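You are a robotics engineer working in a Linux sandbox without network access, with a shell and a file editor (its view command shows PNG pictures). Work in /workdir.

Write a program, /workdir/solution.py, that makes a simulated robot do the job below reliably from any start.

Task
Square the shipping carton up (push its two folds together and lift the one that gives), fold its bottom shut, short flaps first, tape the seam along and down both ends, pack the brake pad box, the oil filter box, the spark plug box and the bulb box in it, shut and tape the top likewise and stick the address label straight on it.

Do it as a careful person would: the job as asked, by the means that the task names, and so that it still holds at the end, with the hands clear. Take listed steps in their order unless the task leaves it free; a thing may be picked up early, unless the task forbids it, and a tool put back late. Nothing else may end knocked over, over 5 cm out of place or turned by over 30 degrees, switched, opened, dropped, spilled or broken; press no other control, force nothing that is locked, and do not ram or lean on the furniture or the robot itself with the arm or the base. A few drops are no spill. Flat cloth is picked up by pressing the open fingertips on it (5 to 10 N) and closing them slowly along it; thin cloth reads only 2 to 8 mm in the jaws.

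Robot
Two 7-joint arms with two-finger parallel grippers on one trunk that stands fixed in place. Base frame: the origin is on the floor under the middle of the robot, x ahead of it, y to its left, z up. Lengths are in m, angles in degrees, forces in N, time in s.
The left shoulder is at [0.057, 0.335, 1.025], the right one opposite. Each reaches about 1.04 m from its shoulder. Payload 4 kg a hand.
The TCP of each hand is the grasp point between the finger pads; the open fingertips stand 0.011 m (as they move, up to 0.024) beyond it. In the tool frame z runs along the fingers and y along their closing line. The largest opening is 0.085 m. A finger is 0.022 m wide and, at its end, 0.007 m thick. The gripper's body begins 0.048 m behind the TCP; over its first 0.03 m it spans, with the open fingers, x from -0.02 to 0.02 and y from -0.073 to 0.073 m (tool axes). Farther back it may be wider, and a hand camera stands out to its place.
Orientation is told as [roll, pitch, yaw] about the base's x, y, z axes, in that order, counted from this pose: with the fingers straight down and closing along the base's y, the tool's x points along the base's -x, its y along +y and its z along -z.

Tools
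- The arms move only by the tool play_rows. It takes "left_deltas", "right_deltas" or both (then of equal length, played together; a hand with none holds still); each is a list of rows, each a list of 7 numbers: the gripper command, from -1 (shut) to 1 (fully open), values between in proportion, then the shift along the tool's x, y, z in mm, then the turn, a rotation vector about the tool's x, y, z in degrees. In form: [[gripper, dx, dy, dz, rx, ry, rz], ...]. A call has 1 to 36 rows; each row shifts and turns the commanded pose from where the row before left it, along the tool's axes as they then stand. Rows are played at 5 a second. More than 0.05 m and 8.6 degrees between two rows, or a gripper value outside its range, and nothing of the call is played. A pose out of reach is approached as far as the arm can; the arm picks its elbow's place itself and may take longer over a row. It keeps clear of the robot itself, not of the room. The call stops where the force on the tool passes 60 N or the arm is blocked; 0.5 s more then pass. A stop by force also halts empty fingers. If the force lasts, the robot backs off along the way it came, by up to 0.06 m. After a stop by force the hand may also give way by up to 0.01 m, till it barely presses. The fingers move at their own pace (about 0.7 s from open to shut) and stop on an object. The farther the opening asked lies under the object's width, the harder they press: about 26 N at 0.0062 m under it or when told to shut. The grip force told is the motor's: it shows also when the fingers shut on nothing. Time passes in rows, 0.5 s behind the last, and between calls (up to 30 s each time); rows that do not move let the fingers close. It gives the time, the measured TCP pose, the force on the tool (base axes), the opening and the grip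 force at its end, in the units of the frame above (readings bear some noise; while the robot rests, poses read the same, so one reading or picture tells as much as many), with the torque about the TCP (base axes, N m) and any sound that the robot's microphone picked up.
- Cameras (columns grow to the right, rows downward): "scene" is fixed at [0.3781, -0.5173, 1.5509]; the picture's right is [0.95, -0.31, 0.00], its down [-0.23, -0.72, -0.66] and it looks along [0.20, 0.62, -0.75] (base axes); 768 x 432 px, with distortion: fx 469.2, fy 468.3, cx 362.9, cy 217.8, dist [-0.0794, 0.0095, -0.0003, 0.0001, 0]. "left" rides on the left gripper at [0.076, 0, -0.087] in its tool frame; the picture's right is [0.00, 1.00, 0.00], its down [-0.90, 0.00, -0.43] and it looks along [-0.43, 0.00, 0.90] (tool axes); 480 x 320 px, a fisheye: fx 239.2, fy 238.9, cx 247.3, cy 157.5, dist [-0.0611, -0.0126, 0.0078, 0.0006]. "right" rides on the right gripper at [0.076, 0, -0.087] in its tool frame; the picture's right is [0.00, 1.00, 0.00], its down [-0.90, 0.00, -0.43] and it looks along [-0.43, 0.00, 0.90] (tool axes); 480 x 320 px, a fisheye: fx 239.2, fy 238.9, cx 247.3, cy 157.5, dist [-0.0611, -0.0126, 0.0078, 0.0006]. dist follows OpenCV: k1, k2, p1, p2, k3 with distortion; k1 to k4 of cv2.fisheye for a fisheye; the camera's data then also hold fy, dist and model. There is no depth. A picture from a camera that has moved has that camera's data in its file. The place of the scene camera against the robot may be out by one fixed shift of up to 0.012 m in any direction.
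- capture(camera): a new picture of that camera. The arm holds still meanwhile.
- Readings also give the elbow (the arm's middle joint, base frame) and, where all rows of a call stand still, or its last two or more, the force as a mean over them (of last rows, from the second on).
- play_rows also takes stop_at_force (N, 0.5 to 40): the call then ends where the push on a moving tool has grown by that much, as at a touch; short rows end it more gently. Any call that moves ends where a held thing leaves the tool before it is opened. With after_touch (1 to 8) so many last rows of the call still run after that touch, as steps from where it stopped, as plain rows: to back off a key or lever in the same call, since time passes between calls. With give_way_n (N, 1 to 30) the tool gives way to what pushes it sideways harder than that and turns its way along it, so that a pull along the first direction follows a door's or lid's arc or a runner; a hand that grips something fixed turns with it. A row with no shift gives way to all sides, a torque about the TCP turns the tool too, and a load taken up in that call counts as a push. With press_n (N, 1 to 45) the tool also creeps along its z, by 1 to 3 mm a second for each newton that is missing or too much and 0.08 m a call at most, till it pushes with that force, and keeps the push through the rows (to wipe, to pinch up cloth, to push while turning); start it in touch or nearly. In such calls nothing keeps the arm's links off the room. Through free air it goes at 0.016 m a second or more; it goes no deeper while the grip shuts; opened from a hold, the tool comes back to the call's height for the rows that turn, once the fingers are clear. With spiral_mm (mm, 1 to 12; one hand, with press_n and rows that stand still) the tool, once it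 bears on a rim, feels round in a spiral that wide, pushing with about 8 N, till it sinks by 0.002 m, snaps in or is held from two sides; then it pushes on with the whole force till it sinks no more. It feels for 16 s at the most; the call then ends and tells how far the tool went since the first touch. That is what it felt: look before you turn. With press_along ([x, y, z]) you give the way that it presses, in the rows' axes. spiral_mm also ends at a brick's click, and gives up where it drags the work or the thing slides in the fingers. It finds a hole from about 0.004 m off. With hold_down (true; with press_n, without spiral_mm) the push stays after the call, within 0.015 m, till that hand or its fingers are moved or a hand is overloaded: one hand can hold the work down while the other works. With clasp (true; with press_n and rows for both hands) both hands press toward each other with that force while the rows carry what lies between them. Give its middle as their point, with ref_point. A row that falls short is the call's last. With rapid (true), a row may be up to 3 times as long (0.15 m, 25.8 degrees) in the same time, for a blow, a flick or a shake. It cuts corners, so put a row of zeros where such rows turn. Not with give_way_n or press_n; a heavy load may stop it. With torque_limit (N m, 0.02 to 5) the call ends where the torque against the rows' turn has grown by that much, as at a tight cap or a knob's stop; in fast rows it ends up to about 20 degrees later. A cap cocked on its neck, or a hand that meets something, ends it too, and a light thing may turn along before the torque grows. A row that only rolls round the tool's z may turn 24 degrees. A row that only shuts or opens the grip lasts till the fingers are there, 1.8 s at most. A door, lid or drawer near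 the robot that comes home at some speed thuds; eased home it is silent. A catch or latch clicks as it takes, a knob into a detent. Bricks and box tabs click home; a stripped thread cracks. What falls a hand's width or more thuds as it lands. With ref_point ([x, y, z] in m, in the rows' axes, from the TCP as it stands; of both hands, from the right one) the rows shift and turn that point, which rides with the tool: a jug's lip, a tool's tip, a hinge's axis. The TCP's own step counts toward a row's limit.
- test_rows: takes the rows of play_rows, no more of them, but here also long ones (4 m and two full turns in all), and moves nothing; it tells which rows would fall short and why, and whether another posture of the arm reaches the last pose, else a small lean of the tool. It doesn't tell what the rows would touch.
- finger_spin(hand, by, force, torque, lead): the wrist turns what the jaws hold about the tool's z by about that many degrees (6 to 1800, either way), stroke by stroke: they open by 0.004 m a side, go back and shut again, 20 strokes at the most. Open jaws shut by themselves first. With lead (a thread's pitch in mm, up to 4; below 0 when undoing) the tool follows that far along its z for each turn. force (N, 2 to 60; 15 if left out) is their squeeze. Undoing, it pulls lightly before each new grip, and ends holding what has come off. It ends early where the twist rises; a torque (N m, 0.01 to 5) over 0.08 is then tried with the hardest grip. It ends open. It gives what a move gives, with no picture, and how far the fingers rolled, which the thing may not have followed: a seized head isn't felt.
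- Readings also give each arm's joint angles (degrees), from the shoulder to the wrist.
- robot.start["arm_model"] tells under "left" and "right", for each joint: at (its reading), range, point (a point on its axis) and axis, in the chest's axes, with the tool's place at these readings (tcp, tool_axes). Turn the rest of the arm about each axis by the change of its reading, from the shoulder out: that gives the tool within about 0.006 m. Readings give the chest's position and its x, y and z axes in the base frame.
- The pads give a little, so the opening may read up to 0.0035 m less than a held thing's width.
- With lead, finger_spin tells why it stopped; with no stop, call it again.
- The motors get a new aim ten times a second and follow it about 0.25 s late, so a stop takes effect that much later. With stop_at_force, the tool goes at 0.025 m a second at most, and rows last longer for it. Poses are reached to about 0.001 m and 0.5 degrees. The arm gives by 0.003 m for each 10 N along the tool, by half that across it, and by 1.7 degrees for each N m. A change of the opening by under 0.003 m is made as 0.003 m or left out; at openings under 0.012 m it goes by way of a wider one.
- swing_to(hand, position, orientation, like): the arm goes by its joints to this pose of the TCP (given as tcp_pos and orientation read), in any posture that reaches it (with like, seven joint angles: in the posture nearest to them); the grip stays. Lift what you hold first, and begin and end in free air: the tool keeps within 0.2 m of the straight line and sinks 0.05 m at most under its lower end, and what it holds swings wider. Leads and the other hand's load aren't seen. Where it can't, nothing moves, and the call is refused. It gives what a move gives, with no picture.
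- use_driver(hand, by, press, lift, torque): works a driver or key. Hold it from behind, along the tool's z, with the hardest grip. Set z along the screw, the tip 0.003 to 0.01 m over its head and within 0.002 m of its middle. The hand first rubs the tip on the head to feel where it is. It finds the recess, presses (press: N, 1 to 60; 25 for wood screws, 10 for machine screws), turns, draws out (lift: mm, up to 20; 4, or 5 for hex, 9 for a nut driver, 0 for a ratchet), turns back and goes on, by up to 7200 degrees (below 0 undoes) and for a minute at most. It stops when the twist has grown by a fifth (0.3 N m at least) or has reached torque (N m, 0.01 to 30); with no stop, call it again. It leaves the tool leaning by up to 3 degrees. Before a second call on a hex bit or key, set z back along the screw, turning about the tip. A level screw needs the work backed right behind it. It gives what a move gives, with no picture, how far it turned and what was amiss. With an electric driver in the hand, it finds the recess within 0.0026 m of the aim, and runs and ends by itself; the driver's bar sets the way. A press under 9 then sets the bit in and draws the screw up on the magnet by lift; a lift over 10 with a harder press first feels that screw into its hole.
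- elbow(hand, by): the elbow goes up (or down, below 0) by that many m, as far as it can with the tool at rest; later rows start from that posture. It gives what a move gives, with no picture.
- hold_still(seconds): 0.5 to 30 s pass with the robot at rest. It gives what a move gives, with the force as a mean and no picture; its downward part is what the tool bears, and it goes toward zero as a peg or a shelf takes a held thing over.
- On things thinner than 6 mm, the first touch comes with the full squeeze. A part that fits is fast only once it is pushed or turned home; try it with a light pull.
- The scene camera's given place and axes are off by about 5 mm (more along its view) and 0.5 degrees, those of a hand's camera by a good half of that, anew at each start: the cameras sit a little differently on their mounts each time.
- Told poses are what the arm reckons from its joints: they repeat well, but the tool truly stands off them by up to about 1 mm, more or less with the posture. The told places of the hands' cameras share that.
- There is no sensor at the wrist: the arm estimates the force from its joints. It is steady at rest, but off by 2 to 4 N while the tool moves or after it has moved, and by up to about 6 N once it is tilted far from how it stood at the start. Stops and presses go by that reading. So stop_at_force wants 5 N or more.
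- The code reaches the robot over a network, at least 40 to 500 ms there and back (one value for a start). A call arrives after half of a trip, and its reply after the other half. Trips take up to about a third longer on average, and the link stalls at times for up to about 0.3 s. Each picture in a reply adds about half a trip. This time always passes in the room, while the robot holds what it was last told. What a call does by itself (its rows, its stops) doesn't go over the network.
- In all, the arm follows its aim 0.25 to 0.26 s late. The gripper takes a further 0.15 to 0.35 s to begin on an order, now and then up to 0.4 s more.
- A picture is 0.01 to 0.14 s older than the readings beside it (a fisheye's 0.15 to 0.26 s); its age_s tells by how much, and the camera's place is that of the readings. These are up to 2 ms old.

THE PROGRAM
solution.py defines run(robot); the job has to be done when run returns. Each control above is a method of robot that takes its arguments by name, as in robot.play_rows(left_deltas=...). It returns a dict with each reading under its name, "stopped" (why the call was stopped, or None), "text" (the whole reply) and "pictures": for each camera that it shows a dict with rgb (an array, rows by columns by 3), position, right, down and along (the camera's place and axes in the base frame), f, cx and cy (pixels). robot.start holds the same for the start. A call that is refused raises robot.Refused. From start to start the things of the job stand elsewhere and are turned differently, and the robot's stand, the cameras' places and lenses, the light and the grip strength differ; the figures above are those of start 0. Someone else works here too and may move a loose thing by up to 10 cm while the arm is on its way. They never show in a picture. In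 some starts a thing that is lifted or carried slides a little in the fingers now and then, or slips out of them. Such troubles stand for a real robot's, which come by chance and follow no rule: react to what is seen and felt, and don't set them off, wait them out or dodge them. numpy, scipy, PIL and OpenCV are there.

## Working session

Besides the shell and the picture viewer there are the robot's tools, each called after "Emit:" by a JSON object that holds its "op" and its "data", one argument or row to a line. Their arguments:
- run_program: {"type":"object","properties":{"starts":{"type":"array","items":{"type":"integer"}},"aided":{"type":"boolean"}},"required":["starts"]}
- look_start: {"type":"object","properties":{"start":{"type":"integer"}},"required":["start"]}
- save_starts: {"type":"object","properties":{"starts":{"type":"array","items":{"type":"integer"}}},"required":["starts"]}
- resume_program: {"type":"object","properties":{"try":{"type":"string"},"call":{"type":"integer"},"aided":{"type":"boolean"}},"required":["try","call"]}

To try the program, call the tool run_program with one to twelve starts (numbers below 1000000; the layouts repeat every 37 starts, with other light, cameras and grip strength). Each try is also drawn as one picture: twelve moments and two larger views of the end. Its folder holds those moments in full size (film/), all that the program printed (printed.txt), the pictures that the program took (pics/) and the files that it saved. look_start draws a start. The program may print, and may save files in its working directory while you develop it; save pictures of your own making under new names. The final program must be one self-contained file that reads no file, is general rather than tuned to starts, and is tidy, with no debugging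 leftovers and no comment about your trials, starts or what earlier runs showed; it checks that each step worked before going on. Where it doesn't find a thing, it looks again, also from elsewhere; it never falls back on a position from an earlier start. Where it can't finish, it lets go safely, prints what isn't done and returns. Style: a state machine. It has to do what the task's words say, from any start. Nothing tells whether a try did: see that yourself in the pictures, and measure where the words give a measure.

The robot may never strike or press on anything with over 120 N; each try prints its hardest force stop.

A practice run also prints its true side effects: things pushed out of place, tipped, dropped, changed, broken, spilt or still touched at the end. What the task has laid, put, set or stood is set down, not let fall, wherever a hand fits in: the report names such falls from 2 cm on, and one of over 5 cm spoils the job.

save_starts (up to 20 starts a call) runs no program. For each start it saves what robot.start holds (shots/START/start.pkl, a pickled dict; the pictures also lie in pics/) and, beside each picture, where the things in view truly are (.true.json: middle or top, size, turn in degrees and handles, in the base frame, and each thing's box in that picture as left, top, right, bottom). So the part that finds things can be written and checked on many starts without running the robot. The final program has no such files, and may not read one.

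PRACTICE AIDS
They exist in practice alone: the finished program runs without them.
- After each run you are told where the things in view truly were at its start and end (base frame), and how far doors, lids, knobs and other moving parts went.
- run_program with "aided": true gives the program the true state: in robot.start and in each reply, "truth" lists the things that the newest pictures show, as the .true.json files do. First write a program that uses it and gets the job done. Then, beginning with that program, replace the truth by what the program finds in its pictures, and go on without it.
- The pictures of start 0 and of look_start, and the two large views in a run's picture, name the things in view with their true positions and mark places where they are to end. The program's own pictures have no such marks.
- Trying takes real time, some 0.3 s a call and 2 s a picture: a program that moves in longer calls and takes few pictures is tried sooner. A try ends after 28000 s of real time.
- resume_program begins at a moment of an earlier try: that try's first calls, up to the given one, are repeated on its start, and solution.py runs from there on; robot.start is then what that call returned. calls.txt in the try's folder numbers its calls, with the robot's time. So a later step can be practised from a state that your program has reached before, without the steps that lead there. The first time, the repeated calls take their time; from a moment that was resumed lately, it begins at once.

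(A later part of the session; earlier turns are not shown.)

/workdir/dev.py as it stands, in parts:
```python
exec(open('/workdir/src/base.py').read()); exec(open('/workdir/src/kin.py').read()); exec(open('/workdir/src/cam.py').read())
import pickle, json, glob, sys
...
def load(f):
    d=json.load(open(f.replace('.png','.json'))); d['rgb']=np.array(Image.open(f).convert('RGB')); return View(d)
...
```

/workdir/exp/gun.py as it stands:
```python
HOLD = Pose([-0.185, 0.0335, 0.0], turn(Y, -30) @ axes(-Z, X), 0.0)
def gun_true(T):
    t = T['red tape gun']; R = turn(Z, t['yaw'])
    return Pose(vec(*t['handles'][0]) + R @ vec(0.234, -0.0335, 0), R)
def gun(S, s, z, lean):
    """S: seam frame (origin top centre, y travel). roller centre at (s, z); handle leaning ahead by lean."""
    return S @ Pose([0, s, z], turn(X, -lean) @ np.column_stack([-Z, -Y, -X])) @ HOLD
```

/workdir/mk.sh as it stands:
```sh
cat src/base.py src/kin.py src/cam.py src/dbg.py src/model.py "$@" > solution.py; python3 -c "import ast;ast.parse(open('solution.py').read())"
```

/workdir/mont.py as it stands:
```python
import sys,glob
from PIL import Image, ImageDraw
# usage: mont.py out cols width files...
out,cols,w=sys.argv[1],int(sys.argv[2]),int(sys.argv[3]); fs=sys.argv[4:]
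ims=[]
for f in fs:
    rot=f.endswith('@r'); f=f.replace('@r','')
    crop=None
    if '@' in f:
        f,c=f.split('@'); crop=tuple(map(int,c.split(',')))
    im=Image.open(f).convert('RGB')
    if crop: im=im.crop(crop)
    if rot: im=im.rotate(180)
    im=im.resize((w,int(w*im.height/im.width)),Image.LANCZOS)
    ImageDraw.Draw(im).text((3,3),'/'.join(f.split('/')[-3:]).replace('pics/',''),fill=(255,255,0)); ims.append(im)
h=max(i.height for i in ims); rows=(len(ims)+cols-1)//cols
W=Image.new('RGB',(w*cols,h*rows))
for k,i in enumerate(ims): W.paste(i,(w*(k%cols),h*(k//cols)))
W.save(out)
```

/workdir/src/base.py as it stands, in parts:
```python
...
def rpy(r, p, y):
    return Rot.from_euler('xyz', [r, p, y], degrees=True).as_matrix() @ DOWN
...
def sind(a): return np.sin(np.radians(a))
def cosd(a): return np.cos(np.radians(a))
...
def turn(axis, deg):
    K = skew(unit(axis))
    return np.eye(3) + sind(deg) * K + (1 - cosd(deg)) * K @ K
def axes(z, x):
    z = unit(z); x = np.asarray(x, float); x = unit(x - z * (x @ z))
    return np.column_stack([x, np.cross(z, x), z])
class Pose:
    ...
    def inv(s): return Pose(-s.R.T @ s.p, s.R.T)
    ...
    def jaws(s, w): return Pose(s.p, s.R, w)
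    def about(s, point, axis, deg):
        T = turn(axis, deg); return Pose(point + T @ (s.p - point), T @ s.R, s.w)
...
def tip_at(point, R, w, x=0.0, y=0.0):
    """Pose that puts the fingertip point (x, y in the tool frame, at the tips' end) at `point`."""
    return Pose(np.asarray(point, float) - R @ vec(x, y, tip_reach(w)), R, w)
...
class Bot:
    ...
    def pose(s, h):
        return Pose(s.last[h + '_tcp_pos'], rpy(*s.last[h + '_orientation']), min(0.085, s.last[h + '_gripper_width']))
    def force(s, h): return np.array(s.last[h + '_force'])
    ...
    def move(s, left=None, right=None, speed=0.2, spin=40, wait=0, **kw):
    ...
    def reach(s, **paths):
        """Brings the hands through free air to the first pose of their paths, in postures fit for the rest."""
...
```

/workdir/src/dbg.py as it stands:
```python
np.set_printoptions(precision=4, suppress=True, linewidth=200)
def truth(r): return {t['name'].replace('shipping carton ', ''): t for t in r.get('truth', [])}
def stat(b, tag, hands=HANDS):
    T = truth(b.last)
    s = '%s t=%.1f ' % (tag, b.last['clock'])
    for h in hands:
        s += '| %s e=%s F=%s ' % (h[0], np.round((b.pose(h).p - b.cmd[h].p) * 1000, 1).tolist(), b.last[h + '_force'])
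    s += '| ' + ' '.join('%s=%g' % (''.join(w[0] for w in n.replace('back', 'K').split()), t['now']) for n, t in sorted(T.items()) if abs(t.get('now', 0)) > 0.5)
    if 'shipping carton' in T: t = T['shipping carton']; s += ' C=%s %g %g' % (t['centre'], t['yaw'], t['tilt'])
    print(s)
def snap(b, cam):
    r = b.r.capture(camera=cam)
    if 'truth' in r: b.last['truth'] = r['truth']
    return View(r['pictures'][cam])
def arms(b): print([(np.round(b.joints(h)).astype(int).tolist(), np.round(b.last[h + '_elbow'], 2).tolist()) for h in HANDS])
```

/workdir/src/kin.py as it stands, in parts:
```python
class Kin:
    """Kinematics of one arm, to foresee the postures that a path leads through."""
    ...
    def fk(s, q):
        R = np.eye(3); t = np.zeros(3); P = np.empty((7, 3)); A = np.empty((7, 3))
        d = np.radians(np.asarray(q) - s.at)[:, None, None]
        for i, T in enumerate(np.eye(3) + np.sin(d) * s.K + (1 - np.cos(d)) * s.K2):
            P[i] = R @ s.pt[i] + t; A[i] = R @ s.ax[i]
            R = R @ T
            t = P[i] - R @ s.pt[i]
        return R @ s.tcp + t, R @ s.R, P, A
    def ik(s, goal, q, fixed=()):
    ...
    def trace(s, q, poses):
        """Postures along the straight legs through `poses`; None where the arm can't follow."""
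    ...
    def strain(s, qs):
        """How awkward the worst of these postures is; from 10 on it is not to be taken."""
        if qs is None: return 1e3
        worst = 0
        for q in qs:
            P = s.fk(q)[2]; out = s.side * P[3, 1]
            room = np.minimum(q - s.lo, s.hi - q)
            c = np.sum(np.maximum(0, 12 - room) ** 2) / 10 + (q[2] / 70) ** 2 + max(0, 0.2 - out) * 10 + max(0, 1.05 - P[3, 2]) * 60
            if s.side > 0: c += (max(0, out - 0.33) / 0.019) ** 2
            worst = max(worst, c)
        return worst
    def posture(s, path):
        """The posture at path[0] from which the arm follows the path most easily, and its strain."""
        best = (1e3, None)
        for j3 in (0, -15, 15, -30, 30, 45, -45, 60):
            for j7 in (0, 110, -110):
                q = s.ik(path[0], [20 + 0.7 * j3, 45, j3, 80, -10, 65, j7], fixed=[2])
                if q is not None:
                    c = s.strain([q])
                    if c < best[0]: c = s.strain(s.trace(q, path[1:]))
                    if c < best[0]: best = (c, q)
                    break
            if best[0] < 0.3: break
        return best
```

```bash
cd /workdir; cat > t.py <<'E'
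exec(open('dev.py').read()); exec(open('exp/gun.py').read())
st=pickle.load(open('shots/5/start.pkl','rb'))
k=Kin(st,'right')
rng=np.random.default_rng(0)
def search(path,n=40):
    best=(1e3,None)
    for i in range(n):
        q=k.ik(path[0],rng.uniform([-90,0,-100,40,-150,-100,-150],[60,90,60,130,150,100,150]))
        if q is None or k.strain([q])>best[0]: continue
        c=k.strain(k.trace(q,path[1:]))
        if c<best[0]: best=(c,q)
    return best
for cs in (1,-1):
 HOLD = Pose([-0.185, 0.0335, 0.0], turn(Y, -30) @ axes(-Z, cs*X), 0.0)
 for x,y,z in ((0.56,-0.08,0.916),(0.56,-0.08,0.844),(0.66,-0.08,0.916)):
  for yaw in (0,25,50,75):
    S=Pose([x,y,z],turn(Z,yaw))
    path=[gun(S,-0.126,-0.055,-10),gun(S,-0.126,0.012,-5),gun(S,0,0.012,20),gun(S,0.126,0.012,50),gun(S,0.126,-0.055,55)]
    c,q=search(path,25)
    if q is None: print(cs,x,z,yaw,'none'); continue
    qs=k.trace(q,path[1:]); print(cs,x,z,yaw,round(c,1),np.round(q).astype(int).tolist(),np.round(qs[-1]).astype(int).tolist(),np.round(k.fk(qs[-1])[2][3],2))
E
time python3 t.py
```

```text
1 0.56 0.916 0 2.4 [-55, 37, -90, 136, -55, -51, -124] [58, 71, -39, 45, -74, -104, -54] [0.27 0.   1.17]
1 0.56 0.916 25 1.8 [-45, 27, -47, 117, -112, 16, -45] [53, 54, -45, 95, -73, -99, -76] [ 0.27 -0.07  1.27]
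1 0.56 0.916 50 1.2 [-46, 58, -73, 87, 8, 28, -134] [54, 38, -41, 134, -64, -88, -97] [ 0.22 -0.13  1.36]
1 0.56 0.916 75 none
1 0.56 0.844 0 8.9 [-38, 37, -63, 142, 147, 56, 32] [60, 75, -33, 46, 102, 101, 120] [0.27 0.02 1.13]
1 0.56 0.844 25 1.9 [-49, 45, -58, 121, 12, -17, -157] [69, 54, -15, 96, -83, -81, -88] [ 0.19 -0.01  1.27]
1 0.56 0.844 50 3.5 [-40, 54, -52, 92, 143, -25, 89] [51, 57, -47, 134, 124, 106, 79] [ 0.29 -0.06  1.26]
1 0.56 0.844 75 none
1 0.66 0.916 0 2.2 [-30, 24, -46, 120, 143, 26, 34] [59, 76, -17, 24, 90, 89, 140] [0.27 0.02 1.13]
1 0.66 0.916 25 1.4 [-18, 31, -16, 99, -92, 26, -72] [51, 51, -29, 89, -73, -81, -72] [ 0.27 -0.08  1.29]
1 0.66 0.916 50 0.6 [-28, 55, -45, 63, -25, 42, -112] [39, 38, -36, 129, -49, -76, -92] [ 0.26 -0.17  1.36]
1 0.66 0.916 75 none
-1 0.56 0.916 0 2.2 [1, 7, -7, 137, -6, -24, -7] [63, 67, -20, 45, -91, -97, 125] [0.24 0.01 1.19]
-1 0.56 0.916 25 1.5 [-56, 39, -70, 116, 163, 6, -133] [66, 47, -21, 95, 96, 83, -79] [ 0.19 -0.05  1.31]
-1 0.56 0.916 50 1.0 [-12, 36, -1, 89, 105, -55, -78] [71, 32, -17, 134, -64, -74, 77] [ 0.14 -0.12  1.38]
-1 0.56 0.916 75 none
-1 0.56 0.844 0 8.9 [-38, 37, -64, 142, 147, 56, -147] [59, 75, -34, 46, 102, 101, -60] [0.27 0.02 1.13]
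-1 0.56 0.844 25 1.9 [-49, 45, -58, 121, 12, -17, 23] [69, 54, -15, 96, -83, -81, 92] [ 0.18 -0.01  1.27]
-1 0.56 0.844 50 3.6 [-46, 66, -73, 91, 17, 21, 44] [63, 49, -28, 135, -59, -91, 69] [ 0.21 -0.05  1.3 ]
-1 0.56 0.844 75 none
-1 0.66 0.916 0 2.2 [-31, 25, -48, 120, -38, -26, 36] [59, 76, -19, 24, -88, -90, 140] [0.27 0.02 1.13]
-1 0.66 0.916 25 1.4 [-26, 33, -28, 99, -88, 20, 108] [52, 51, -29, 89, -74, -80, 107] [ 0.27 -0.08  1.29]
-1 0.66 0.916 50 0.6 [-27, 55, -43, 63, -28, 42, 70] [38, 39, -39, 129, -49, -77, 89] [ 0.27 -0.18  1.35]
-1 0.66 0.916 75 none
real	0m5.860s
user	0m5.992s
sys	0m0.048s
```

```bash
cd /workdir; python3 - <<'E'
s=open('/workdir/src/kin.py').read()
i=s.index("        best = (1e3, None)")
s=s[:i]+'''        best = (1e3, None)
        rng = np.random.default_rng(0)
        for n in range(40):
            seed = rng.uniform([-60, 10, -70, 40, -90, -60, -150], [60, 80, 60, 130, 60, 100, 150])
            q = s.ik(path[0], seed if n > 2 else [20, 45, 0, 80, -10, 65, 110 * ((n + 1) % 3 - 1)], fixed=[2])
            if q is not None and s.strain([q]) < best[0]:
                c = s.strain(s.trace(q, path[1:]))
                if c < best[0]: best = (c, q)
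            if best[0] < 0.3: break
        return best
'''
s=s.replace("(q[2] / 70) ** 2 +","(q[2] / 70) ** 2 + (q[4] / 130) ** 4 +")
open('/workdir/src/kin.py','w').write(s)
E
cat > exp/e10.py <<'E'
def holder(S, s, z, w, lean=25, x=0.0):
    return S @ tip_at([x, s, z], axes([0, -sind(lean), -cosd(lean)], -Y), w, x=-0.011)
def run(robot):
    b = Bot(robot)
    snap(b, 'scene')
    S = lambda yaw: Pose([0.5685, -0.082, 0.916], turn(Z, yaw))
    b.reach(right=Pose([0.55, -0.38, 1.0], rpy(0, -15, 180), 0.05))
    b.reach(left=[holder(S(-2), 0.01, 0.1, 0.085, 10), holder(S(42), 0.01, 0.02, 0.085, 10)])
    b.move(left=[holder(S(-2), 0.01, 0.012, 0.085, 10)], speed=0.08); stat(b, 'straddle', ['left'])
    b.move(left=[holder(S(42), 0.01, 0.012, 0.085, 10)], spin=20); stat(b, 'turned', ['left'])
    b.move(left=[holder(S(42), 0.01, 0.07, 0.085, 10), holder(S(42), 0.085, 0.07, 0.085)], speed=0.08); snap(b, 'left'); stat(b, 'free', [])
    snap(b, 'right'); G = gun_true(truth(b.last)); H = G @ HOLD
    b.move(right=[(H + 0.08 * Z).jaws(0.05), H.jaws(0.05)], speed=0.1)
    b.move(right=H); b.holding.add('right')
    def rep(tag):
        g = truth(b.last)['red tape gun']; I = (b.pose('right') @ HOLD.inv()).inv()
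        c, h = I @ g['centre'], I @ g['handles'][0]
        print(tag, 'droop %.1f' % np.degrees(np.arctan2(h[2] - c[2], c[0] - h[0])), np.round(h * 1000), b.last['right_gripper_width'], b.last['right_grasp_force'], b.force('right'))
    rep('grip')
    b.move(right=H + 0.03 * Z, speed=0.04); rep('lift')
    b.move(right=(H + 0.28 * Z).about(H.p + 0.28 * Z, X, 50)); rep('up')
    S = S(42)
    path = [gun(S, -0.17, 0.03, -5), gun(S, -0.126, -0.055, -10), gun(S, -0.126, 0.012, -5), gun(S, 0, 0.012, 20), gun(S, 0.126, 0.012, 50), gun(S, 0.126, -0.055, 55)]
    b.reach(right=path); rep('ready'); arms(b)
    snap(b, 'scene'); snap(b, 'right')
E
sh mk.sh exp/gun.py exp/e10.py
```

```text
(no output)
```

Emit:
{"op": "resume_program", "data": {
  "try": "runs/030_start5",
  "call": 43,
  "aided": true
}}

```text
start 5: the program crashed; ended at 141 s after 8 calls; force stops 0; side effects: none; picture: runs/031_start5/film.png
truly, at the start (base frame, m): shipping carton middle [0.615, 0.01, 0.742], turned -90.0 degrees; brake pad box middle [0.491, 0.229, 0.755], turned 143.0 degrees; shipping carton inside top [0.572, 0.01, 0.818], turned -90.0 degrees; oil filter box middle [0.52, 0.335, 0.764], turned -102.0 degrees; spark plug box middle [0.605, 0.215, 0.753], turned -90.0 degrees; bulb box middle [0.61, 0.335, 0.759], turned -81.0 degrees; address label middle [0.762, 0.255, 0.815], turned -90.0 degrees; shipping carton back bottom flap middle [0.528, -0.14, 0.751], turned to 0.0 degrees (shut 90.0, open 0.0); shipping carton right bottom flap middle [0.532, -0.175, 0.744], turned to -0.0 degrees (shut 90.0, open 0.0); shipping carton front bottom flap middle [0.528, 0.01, 0.742], turned to 0.0 degrees (shut 90.0, open 0.0); shipping carton left bottom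 flap middle [0.532, 0.045, 0.748], turned to 0.0 degrees (shut 90.0, open 0.0); shipping carton back wall middle [0.614, -0.14, 0.751], turned to 178.0 degrees (shut 90.0, open 0.0); shipping carton right wall middle [0.614, -0.175, 0.744], turned to 2.0 degrees (shut 90.0, open 0.0); shipping carton left wall middle [0.615, 0.045, 0.748], turned to 2.0 degrees (shut 90.0, open 0.0); label feeder middle [0.765, 0.255, 0.777], turned -90.0 degrees; shipping carton back top flap middle [0.701, -0.14, 0.751], turned to 0.0 degrees (shut 90.0, open 0.0)
truly, at the end (base frame, m): shipping carton middle [0.493, -0.105, 0.864], turned -72.0 degrees; brake pad box middle [0.491, 0.229, 0.755], turned 143.0 degrees; shipping carton inside top [0.566, -0.08, 0.906], turned -72.0 degrees; oil filter box middle [0.52, 0.335, 0.764], turned -102.0 degrees; spark plug box middle [0.605, 0.215, 0.753], turned -90.0 degrees; address label middle [0.762, 0.255, 0.815], turned -90.0 degrees; shipping carton front bottom flap middle [0.518, -0.096, 0.939], turned to 45.1 degrees (shut 90.0, open 0.0); shipping carton left bottom flap middle [0.542, -0.012, 0.907], turned to 91.5 degrees (shut 90.0, open 0.0); shipping carton back bottom flap middle [0.613, -0.067, 0.939], turned to 46.2 degrees (shut 90.0, open 0.0); shipping carton left wall middle [0.531, 0.025, 0.864], turned to 89.0 degrees (shut 90.0, open 0.0); shipping carton right bottom flap middle [0.59, -0.151, 0.907], turned to 91.1 degrees (shut 90.0, open 0.0); shipping carton back wall middle [0.639, -0.058, 0.864], turned to 91.0 degrees (shut 90.0, open 0.0); shipping carton right wall middle [0.601, -0.188, 0.864], turned to 89.0 degrees (shut 90.0, open 0.0); shipping carton front top flap middle [0.494, -0.104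, 0.778], turned to 1.1 degrees (shut 90.0, open 0.0); shipping carton back top flap middle [0.639, -0.059, 0.778], turned to 0.2 degrees (shut 90.0, open 0.0); red tape gun middle [0.64, -0.395, 0.769], turned 0.0 degrees
truly, parts that move: shipping carton back bottom flap turns from 90 (shut) to 0 (open) degrees: 0 at the start, 0 to 80.6 on the way, 46.2 at the end; shipping carton right bottom flap turns from 90 (shut) to 0 (open) degrees: -0 at the start, -0 to 152.4 on the way, 91.1 at the end; shipping carton front bottom flap turns from 90 (shut) to 0 (open) degrees: 0 at the start, 0 to 78.7 on the way, 45.1 at the end; shipping carton left bottom flap turns from 90 (shut) to 0 (open) degrees: 0 at the start, 0 to 153.1 on the way, 91.5 at the end; shipping carton back wall turns from 90 (shut) to 0 (open) degrees: 178 at the start, 87.6 to 178 on the way, 91 at the end; shipping carton right wall turns from 90 (shut) to 0 (open) degrees: 2 at the start, 2 to 92.4 on the way, 89 at the end; shipping carton left wall turns from 90 (shut) to 0 (open) degrees: 2 at the start, 2 to 92.4 on the way, 89 at the end; shipping carton back top flap turns from 90 (shut) to 0 (open) degrees: 0 at the start, 0 to 5.9 on the way, 0.2 at the end
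straddle t=134.7 | l e=[1.3, -0.3, 5.5] F=[-1.8, 0.3, 7.8] | Kbf=59.4 Ktf=1.1 Kw=92.3 fbf=60.5 ftf=1.7 lbf=91.6 lw=87.7 rbf=91.2 rw=87.7 C=[0.492, -0.077, 0.864] -92 90
turned t=137.6 | l e=[1.2, 0.0, 3.8] F=[-2.0, -0.7, 4.5] | Kbf=67.1 Kw=87.6 fbf=66.4 ftf=1.1 lbf=91.5 lw=92.4 rbf=91.1 rw=92.4 C=[0.49, -0.1, 0.864] -79 90
free t=140.0 | Kbf=46.2 Kw=91 fbf=45.1 ftf=1.1 lbf=91.5 lw=89 rbf=91.1 rw=89 C=[0.493, -0.105, 0.864] -72 90
Traceback (most recent call last):
  File "solution.py", line 249, in run
    snap(b, 'right'); G = gun_true(truth(b.last)); H = G @ HOLD
                          ~~~~~~~~^^^^^^^^^^^^^^^
  File "solution.py", line 233, in gun_true
    t = T['red tape gun']; R = turn(Z, t['yaw'])
        ~^^^^^^^^^^^^^^^^
KeyError: 'red tape gun'
```

```bash
cd /workdir; d=$(ls -dt runs/*/ | head -1); tail -1 ${d}calls.txt; python3 mont.py v/a.png 2 640 $(ls ${d}pics/*.png | tail -4)
```

```text
51 140.5 s capture
```

View /workdir/v/a.png

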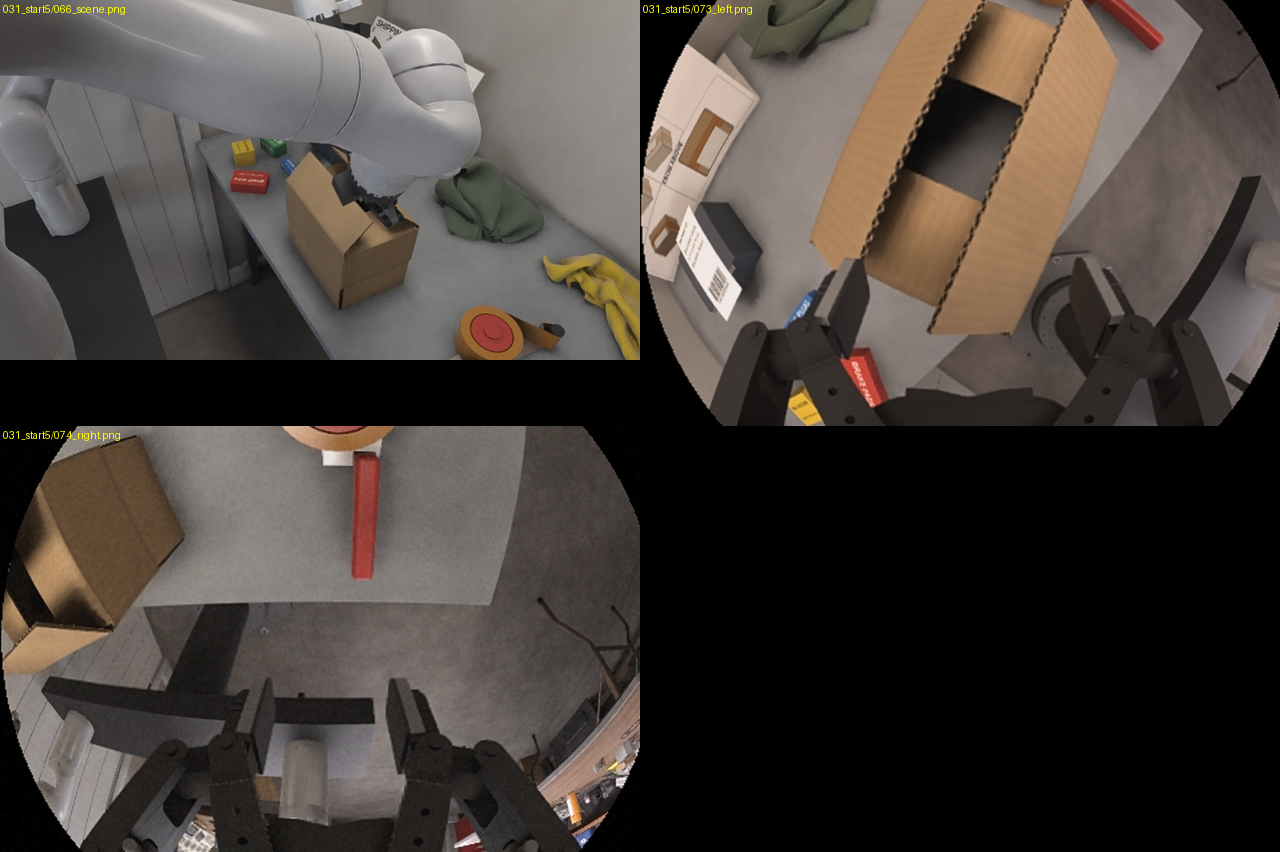

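```bash
cd /workdir; python3 - <<'E'
s=open('/workdir/exp/e10.py').read()
i=s.index("def run"); j=s.index("    b.move(right=[(H + 0.08")
open('/workdir/exp/gun.py','a').write(s[:i]+'''def rep(b, tag):
    g = truth(b.last).get('red tape gun'); I = (b.pose('right') @ HOLD.inv()).inv()
    if g is None: return print(tag, 'gun unseen')
    c, h = I @ g['centre'], I @ g['handles'][0]
    print(tag, 'droop %.1f pry %.1f' % (np.degrees(np.arctan2(h[2] - c[2], c[0] - h[0])), np.degrees(np.arctan2(c[1] - h[1], c[0] - h[0])) - 10.3), np.round(h * 1000), b.last['right_gripper_width'], b.last['right_grasp_force'])
''')
open('/workdir/exp/e10.py','w').write('''def run(robot):
    b = Bot(robot)
    H = Pose([0.781, -0.4455, 0.769]) @ HOLD
    b.move(right=[(H + 0.08 * Z).jaws(0.05), H.jaws(0.05)], speed=0.1)
    b.move(right=H); b.holding.add('right'); snap(b, 'right')
    rep(b, 'grip')
    b.move(right=H + 0.03 * Z, speed=0.04); rep(b, 'lift')
    b.move(right=(H + 0.28 * Z).about(H.p + 0.28 * Z, X, 50)); rep(b, 'up')
    S = Pose([0.566, -0.0815, 0.916], turn(Z, 18))
    path = [gun(S, -0.17, 0.03, -5), gun(S, -0.126, -0.055, -10), gun(S, -0.126, 0.012, -5), gun(S, 0, 0.012, 20), gun(S, 0.126, 0.012, 50), gun(S, 0.126, -0.055, 55)]
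    b.reach(right=path); rep(b, 'ready'); arms(b)
    b.move(left=[holder(S, 0.085, 0.07, 0.085), holder(S, 0.085, 0.012, 0.085), holder(S, 0.085, 0.006, 0.065), holder(S, 0.085, 0.0, 0.045), holder(S, 0.085, -0.016, 0.045)], speed=0.05)
    snap(b, 'left'); snap(b, 'right'); stat(b, 'held')
''')
E
sh mk.sh exp/gun.py exp/e10.py
```

```text
(no output)
```

Emit:
{"op": "resume_program", "data": {
  "try": "runs/031_start5",
  "call": 51,
  "aided": true
}}

```text
start 5: the program crashed; ended at 150 s after 6 calls; force stops 0; side effects: pk gun is still touched; picture: runs/032_start5/film.png
truly, at the start (base frame, m): shipping carton middle [0.615, 0.01, 0.742], turned -90.0 degrees; brake pad box middle [0.491, 0.229, 0.755], turned 143.0 degrees; shipping carton inside top [0.572, 0.01, 0.818], turned -90.0 degrees; oil filter box middle [0.52, 0.335, 0.764], turned -102.0 degrees; spark plug box middle [0.605, 0.215, 0.753], turned -90.0 degrees; bulb box middle [0.61, 0.335, 0.759], turned -81.0 degrees; address label middle [0.762, 0.255, 0.815], turned -90.0 degrees; shipping carton back bottom flap middle [0.528, -0.14, 0.751], turned to 0.0 degrees (shut 90.0, open 0.0); shipping carton right bottom flap middle [0.532, -0.175, 0.744], turned to -0.0 degrees (shut 90.0, open 0.0); shipping carton front bottom flap middle [0.528, 0.01, 0.742], turned to 0.0 degrees (shut 90.0, open 0.0); shipping carton left bottom flap middle [0.532, 0.045, 0.748], turned to 0.0 degrees (shut 90.0, open 0.0); shipping carton back wall middle [0.614, -0.14, 0.751], turned to 178.0 degrees (shut 90.0, open 0.0); shipping carton right wall middle [0.614, -0.175, 0.744], turned to 2.0 degrees (shut 90.0, open 0.0); shipping carton left wall middle [0.615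, 0.045, 0.748], turned to 2.0 degrees (shut 90.0, open 0.0); label feeder middle [0.765, 0.255, 0.777], turned -90.0 degrees; shipping carton back top flap middle [0.701, -0.14, 0.751], turned to 0.0 degrees (shut 90.0, open 0.0)
truly, at the end (base frame, m): shipping carton middle [0.493, -0.105, 0.864], turned -72.0 degrees; brake pad box middle [0.491, 0.229, 0.755], turned 143.0 degrees; oil filter box middle [0.52, 0.335, 0.764], turned -102.0 degrees; spark plug box middle [0.605, 0.215, 0.753], turned -90.0 degrees; bulb box middle [0.61, 0.335, 0.759], turned -81.0 degrees; address label middle [0.762, 0.255, 0.815], turned -90.0 degrees; red tape gun middle [0.64, -0.401, 1.062], turned 0.0 degrees; shipping carton front bottom flap middle [0.518, -0.096, 0.939], turned to 45.1 degrees (shut 90.0, open 0.0); shipping carton left bottom flap middle [0.542, -0.012, 0.907], turned to 91.5 degrees (shut 90.0, open 0.0); shipping carton back bottom flap middle [0.613, -0.067, 0.939], turned to 46.2 degrees (shut 90.0, open 0.0); shipping carton left wall middle [0.531, 0.025, 0.864], turned to 89.0 degrees (shut 90.0, open 0.0); shipping carton right bottom flap middle [0.59, -0.151, 0.907], turned to 91.1 degrees (shut 90.0, open 0.0); shipping carton back wall middle [0.639, -0.058, 0.864], turned to 91.0 degrees (shut 90.0, open 0.0); shipping carton right wall middle [0.601, -0.188, 0.864], turned to 89.0 degrees (shut 90.0, open 0.0); shipping carton front top flap middle [0.494, -0.104, 0.778], turned to 1.1 degrees (shut 90.0, open 0.0); shipping carton back top flap middle [0.639, -0.059, 0.778], turned to 0.2 degrees (shut 90.0, open 0.0)
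truly, parts that move: shipping carton back bottom flap turns from 90 (shut) to 0 (open) degrees: 0 at the start, 0 to 67.1 on the way, 46.2 at the end; shipping carton right bottom flap turns from 90 (shut) to 0 (open) degrees: -0 at the start, -0 to 91.2 on the way, 91.1 at the end; shipping carton front bottom flap turns from 90 (shut) to 0 (open) degrees: 0 at the start, 0 to 66.4 on the way, 45.1 at the end; shipping carton left bottom flap turns from 90 (shut) to 0 (open) degrees: 0 at the start, 0 to 91.6 on the way, 91.5 at the end; shipping carton back wall turns from 90 (shut) to 0 (open) degrees: 178 at the start, 87.6 to 178 on the way, 91 at the end; shipping carton right wall turns from 90 (shut) to 0 (open) degrees: 2 at the start, 2 to 92.4 on the way, 89 at the end; shipping carton left wall turns from 90 (shut) to 0 (open) degrees: 2 at the start, 2 to 92.4 on the way, 89 at the end; shipping carton back top flap turns from 90 (shut) to 0 (open) degrees: 0 at the start, 0 to 1.1 on the way, 0.2 at the end
grip droop 0.2 pry 0.6 [-235.   33.   -0.] 0.022 40.4
lift droop -0.1 pry 0.6 [-235.   33.   -0.] 0.022 41.6
up droop 0.4 pry 0.2 [-235.   33.   -0.] 0.022 40.9
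Traceback (most recent call last):
  File "solution.py", line 255, in run
    b.reach(right=path); rep(b, 'ready'); arms(b)
    ~~~~~~~^^^^^^^^^^^^
  File "solution.py", line 118, in reach
    if c > best + 1: s.swing(h, path[0], q)
                     ~~~~~~~^^^^^^^^^^^^^^^
  File "solution.py", line 106, in swing
    s.last = s.r.swing_to(hand=h, position=pose.p.tolist(), orientation=to_rpy(pose.R).tolist(), like=[float(q) for q in like])
             ~~~~~~~~~~~~^^^^^^^^^^^^^^^^^^^^^^^^^^^^^^^^^^^^^^^^^^^^^^^^^^^^^^^^^^^^^^^^^^^^^^^^^^^^^^^^^^^^^^^^^^^^^^^^^^^^^^
Refused: it found no way there; nothing moved
```

```bash
cd /workdir; cat > last.sh <<'E'
# last.sh n [cols] [width]: montage of the newest run's last n pictures and its last film frame
d=$(ls -dt runs/*/ | head -1); tail -1 ${d}calls.txt
python3 mont.py v/a.png ${2:-2} ${3:-640} $(ls ${d}pics/*.png | tail -$1) $(ls ${d}film/*.png | tail -1)
E
sh last.sh 2
```

```text
56 149.2 s play_rows
```

View /workdir/v/a.png

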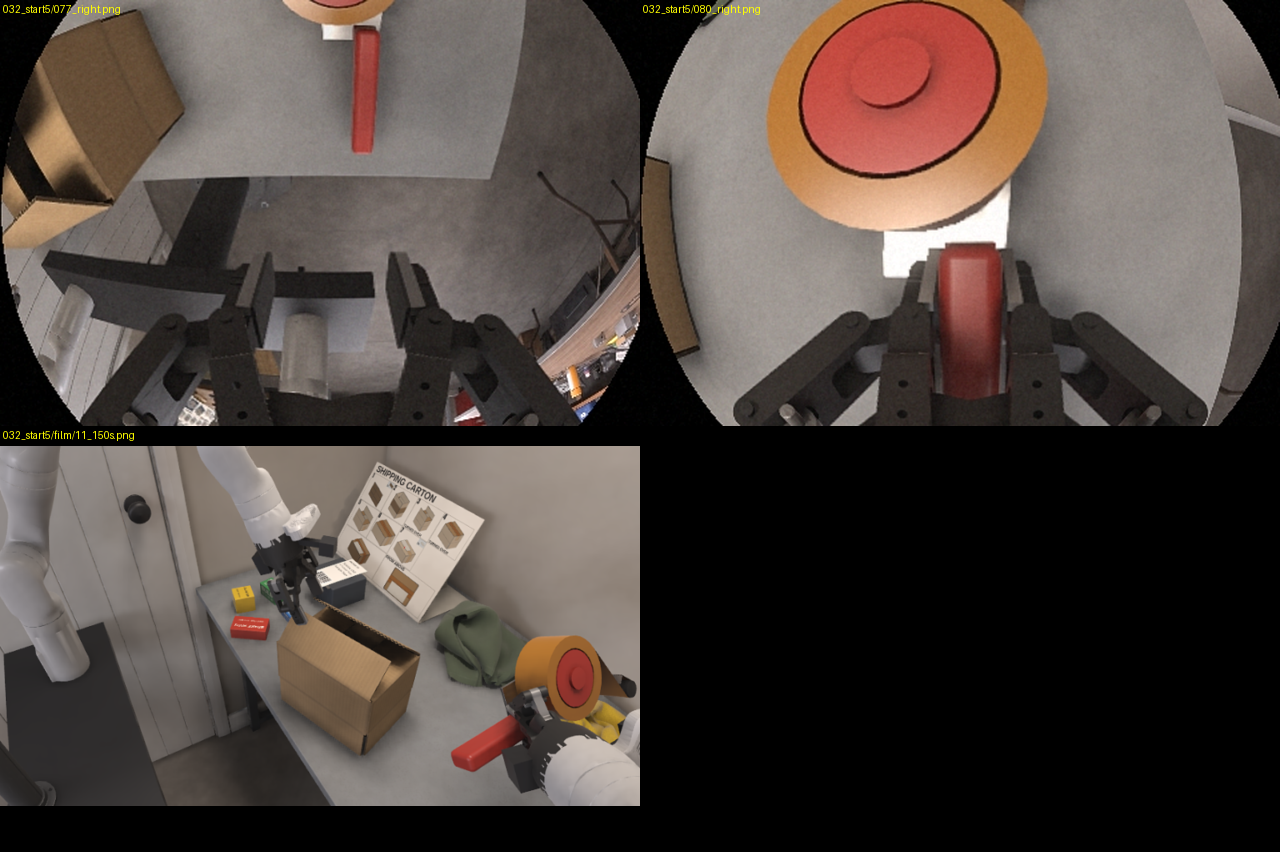

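```bash
cd /workdir && ls && cat src/base.py && cat mk.sh last.sh
```

```text
dev.py
exp
last.sh
mk.sh
mont.py
pics
runs
shots
solution.py
src
start0
t.py
v
import re
import numpy as np
import cv2
from scipy.spatial.transform import Rotation as Rot

X, Y, Z = np.eye(3)
HANDS = ('left', 'right')
SIDE = {'left': 1, 'right': -1}
TABLE = 0.740
DOWN = np.diag([-1.0, 1.0, -1.0])
def vec(*a): return np.array(a, float)
def rpy(r, p, y):
    return Rot.from_euler('xyz', [r, p, y], degrees=True).as_matrix() @ DOWN
def to_rpy(R):
    return Rot.from_matrix(R @ DOWN.T).as_euler('xyz', degrees=True)
def unit(v):
    v = np.asarray(v, float); return v / np.linalg.norm(v)
def sind(a): return np.sin(np.radians(a))
def cosd(a): return np.cos(np.radians(a))
def skew(a):
    return np.array([[0, -a[2], a[1]], [a[2], 0, -a[0]], [-a[1], a[0], 0]])
def turn(axis, deg):
    K = skew(unit(axis))
    return np.eye(3) + sind(deg) * K + (1 - cosd(deg)) * K @ K
def axes(z, x):
    z = unit(z); x = np.asarray(x, float); x = unit(x - z * (x @ z))
    return np.column_stack([x, np.cross(z, x), z])
class Pose:
    def __init__(s, p, R=np.eye(3), w=None):
        s.p, s.R, s.w = np.array(p, float), np.array(R, float), w
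    def __matmul__(s, o):
        if isinstance(o, Pose): return Pose(s.p + s.R @ o.p, s.R @ o.R, o.w if o.w is not None else s.w)
        return s.p + np.asarray(o, float) @ s.R.T
    def inv(s): return Pose(-s.R.T @ s.p, s.R.T)
    def __add__(s, d): return Pose(s.p + d, s.R, s.w)
    def back(s, d): return s + -d * s.R[:, 2]
    def jaws(s, w): return Pose(s.p, s.R, w)
    def about(s, point, axis, deg):
        T = turn(axis, deg); return Pose(point + T @ (s.p - point), T @ s.R, s.w)
    def __repr__(s): return '<%s %s>' % (np.round(s.p, 4).tolist(), np.round(Rot.from_matrix(s.R).as_euler('xyz', degrees=True), 1).tolist())
def steps(a, b, shift, angle):
    turned = np.degrees(Rot.from_matrix(a.R.T @ b.R).magnitude())
    return max(1, int(np.ceil(max(np.linalg.norm(b.p - a.p) / shift, turned / angle) - 1e-6)))
def between(a, b, n):
    rv = Rot.from_matrix(a.R.T @ b.R).as_rotvec()
    return [Pose(a.p + (b.p - a.p) * k / n, a.R @ Rot.from_rotvec(rv * k / n).as_matrix(), a.w if b.w is None else b.w) for k in range(1, n + 1)]
def tip_reach(w):
    return 0.024 - 0.057 * (1 - np.sqrt(1 - ((w / 2 - 0.006) / 0.057) ** 2))
def tip_at(point, R, w, x=0.0, y=0.0):
    """Pose that puts the fingertip point (x, y in the tool frame, at the tips' end) at `point`."""
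    return Pose(np.asarray(point, float) - R @ vec(x, y, tip_reach(w)), R, w)
CAM_P = np.array([0.076, 0, -0.087])
CAM_R = np.column_stack([[0, 1, 0], unit([-0.903, 0, -0.43]), unit([-0.43, 0, 0.903])])
def cam_pose(eye, target, down):
    a = unit(np.array(target, float) - eye); d = np.array(down, float); d = unit(d - a * (d @ a))
    R = np.column_stack([np.cross(d, a), d, a]) @ CAM_R.T
    return Pose(np.array(eye) - R @ CAM_P, R)
class Stopped(Exception): pass
class Bot:
    def __init__(s, robot):
        s.r = robot; s.last = robot.start; s.holding = set()
        s.kin = {h: Kin(MODEL or robot.start, h) for h in HANDS}
        s.cmd = {h: s.pose(h) for h in HANDS}
        for h in HANDS:
            if s.last[h + '_grasp_force'] > 15: s.cmd[h].w = 0.0
    def pose(s, h):
        return Pose(s.last[h + '_tcp_pos'], rpy(*s.last[h + '_orientation']), min(0.085, s.last[h + '_gripper_width']))
    def force(s, h): return np.array(s.last[h + '_force'])
    def joints(s, h): return np.array(s.last[h + '_joint angles'])
    def sync(s, h): s.cmd[h] = s.pose(h).jaws(s.cmd[h].w)
    def move(s, left=None, right=None, speed=0.2, spin=40, wait=0, **kw):
        ways = {h: ([w] if isinstance(w, Pose) else list(w)) for h, w in zip(HANDS, (left, right)) if w is not None}
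        n = max(len(w) for w in ways.values())
        path = {h: [s.cmd[h]] for h in ways}
        for i in range(n):
            legs = {h: (path[h][-1], w[min(i, len(w) - 1)]) for h, w in ways.items()}
            m = max(steps(a, b, speed / 5, spin / 5) for a, b in legs.values())
            for h, (a, b) in legs.items(): path[h] += between(a, b, m)
        for h in ways:
            qs = s.kin[h].trace(s.joints(h), ways[h])
            if s.kin[h].strain(qs and qs[1:]) > max(10, s.kin[h].strain([s.joints(h)])):
                raise Stopped('%s arm: path too awkward %s' % (h, qs and np.round(qs[-1])))
        for p in path.values(): p += [p[-1]] * wait
        total = len(next(iter(path.values()))) - 1
        for i in range(0, total, 36):
            rows = {h + '_deltas': [[float(v) for v in (np.clip(b.w / 0.0425 - 1, -1, 1), *(a.R.T @ (b.p - a.p) * 1000), *Rot.from_matrix(a.R.T @ b.R).as_rotvec(degrees=True))]
                                    for a, b in zip(p[i:i + 36], p[i + 1:i + 37])] for h, p in path.items()}
            s.last = s.r.play_rows(**rows, **kw)
            why = s.last['stopped']
            row = re.search(r'row (\d+)', why or '')
            k = min(i + (int(row[1]) if row else 36), total)
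            for h, p in path.items(): s.cmd[h] = p[k]
            tail = [l for l in s.last['text'].split('\n') if not re.match(r'(left|right)(_| joints allow)|clock|chest', l)]
            if tail: print('  !', s.last['clock'], tail)
            if why:
                rest = {h: path[h][k:] if h in path else s.cmd[h] for h in HANDS}
                for h in HANDS: s.sync(h)
                if 'left the tool' in why and not any(h + ' hand' in why for h in s.holding):
                    return s.move(**rest, speed=speed, spin=spin, **kw)
                if 'stop_at_force' in kw: return False
                raise Stopped(why + str([(s.joints(h).tolist(), s.last[h + '_elbow']) for h in HANDS]))
            if 'press_n' in kw or 'give_way_n' in kw:
                for h in path: s.sync(h)
        return True
    def swing(s, h, pose, like):
        s.last = s.r.swing_to(hand=h, position=pose.p.tolist(), orientation=to_rpy(pose.R).tolist(), like=[float(q) for q in like])
        s.cmd[h] = pose.jaws(s.cmd[h].w)
        print('  swing', h, s.last['clock'], np.round(s.joints(h)), s.last['stopped'] or '')
    def reach(s, **paths):
        """Brings the hands through free air to the first pose of their paths, in postures fit for the rest."""
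        direct = {}
        for h, path in paths.items():
            path = [path] if isinstance(path, Pose) else path
            k = s.kin[h]; c = k.strain(k.trace(s.joints(h), path)); direct[h] = path[0]
            if c > 1.5:
                best, q = k.posture(path)
                if best > 10: raise Stopped('%s arm: out of reach %.1f %s' % (h, best, q))
                if c > best + 1: s.swing(h, path[0], q)
        s.move(**direct)
cat src/base.py src/kin.py src/cam.py src/dbg.py src/model.py "$@" > solution.py; python3 -c "import ast;ast.parse(open('solution.py').read())"
# last.sh n [cols] [width]: montage of the newest run's last n pictures and its last film frame
d=$(ls -dt runs/*/ | head -1); tail -1 ${d}calls.txt
python3 mont.py v/a.png ${2:-2} ${3:-640} $(ls ${d}pics/*.png | tail -$1) $(ls ${d}film/*.png | tail -1)
```

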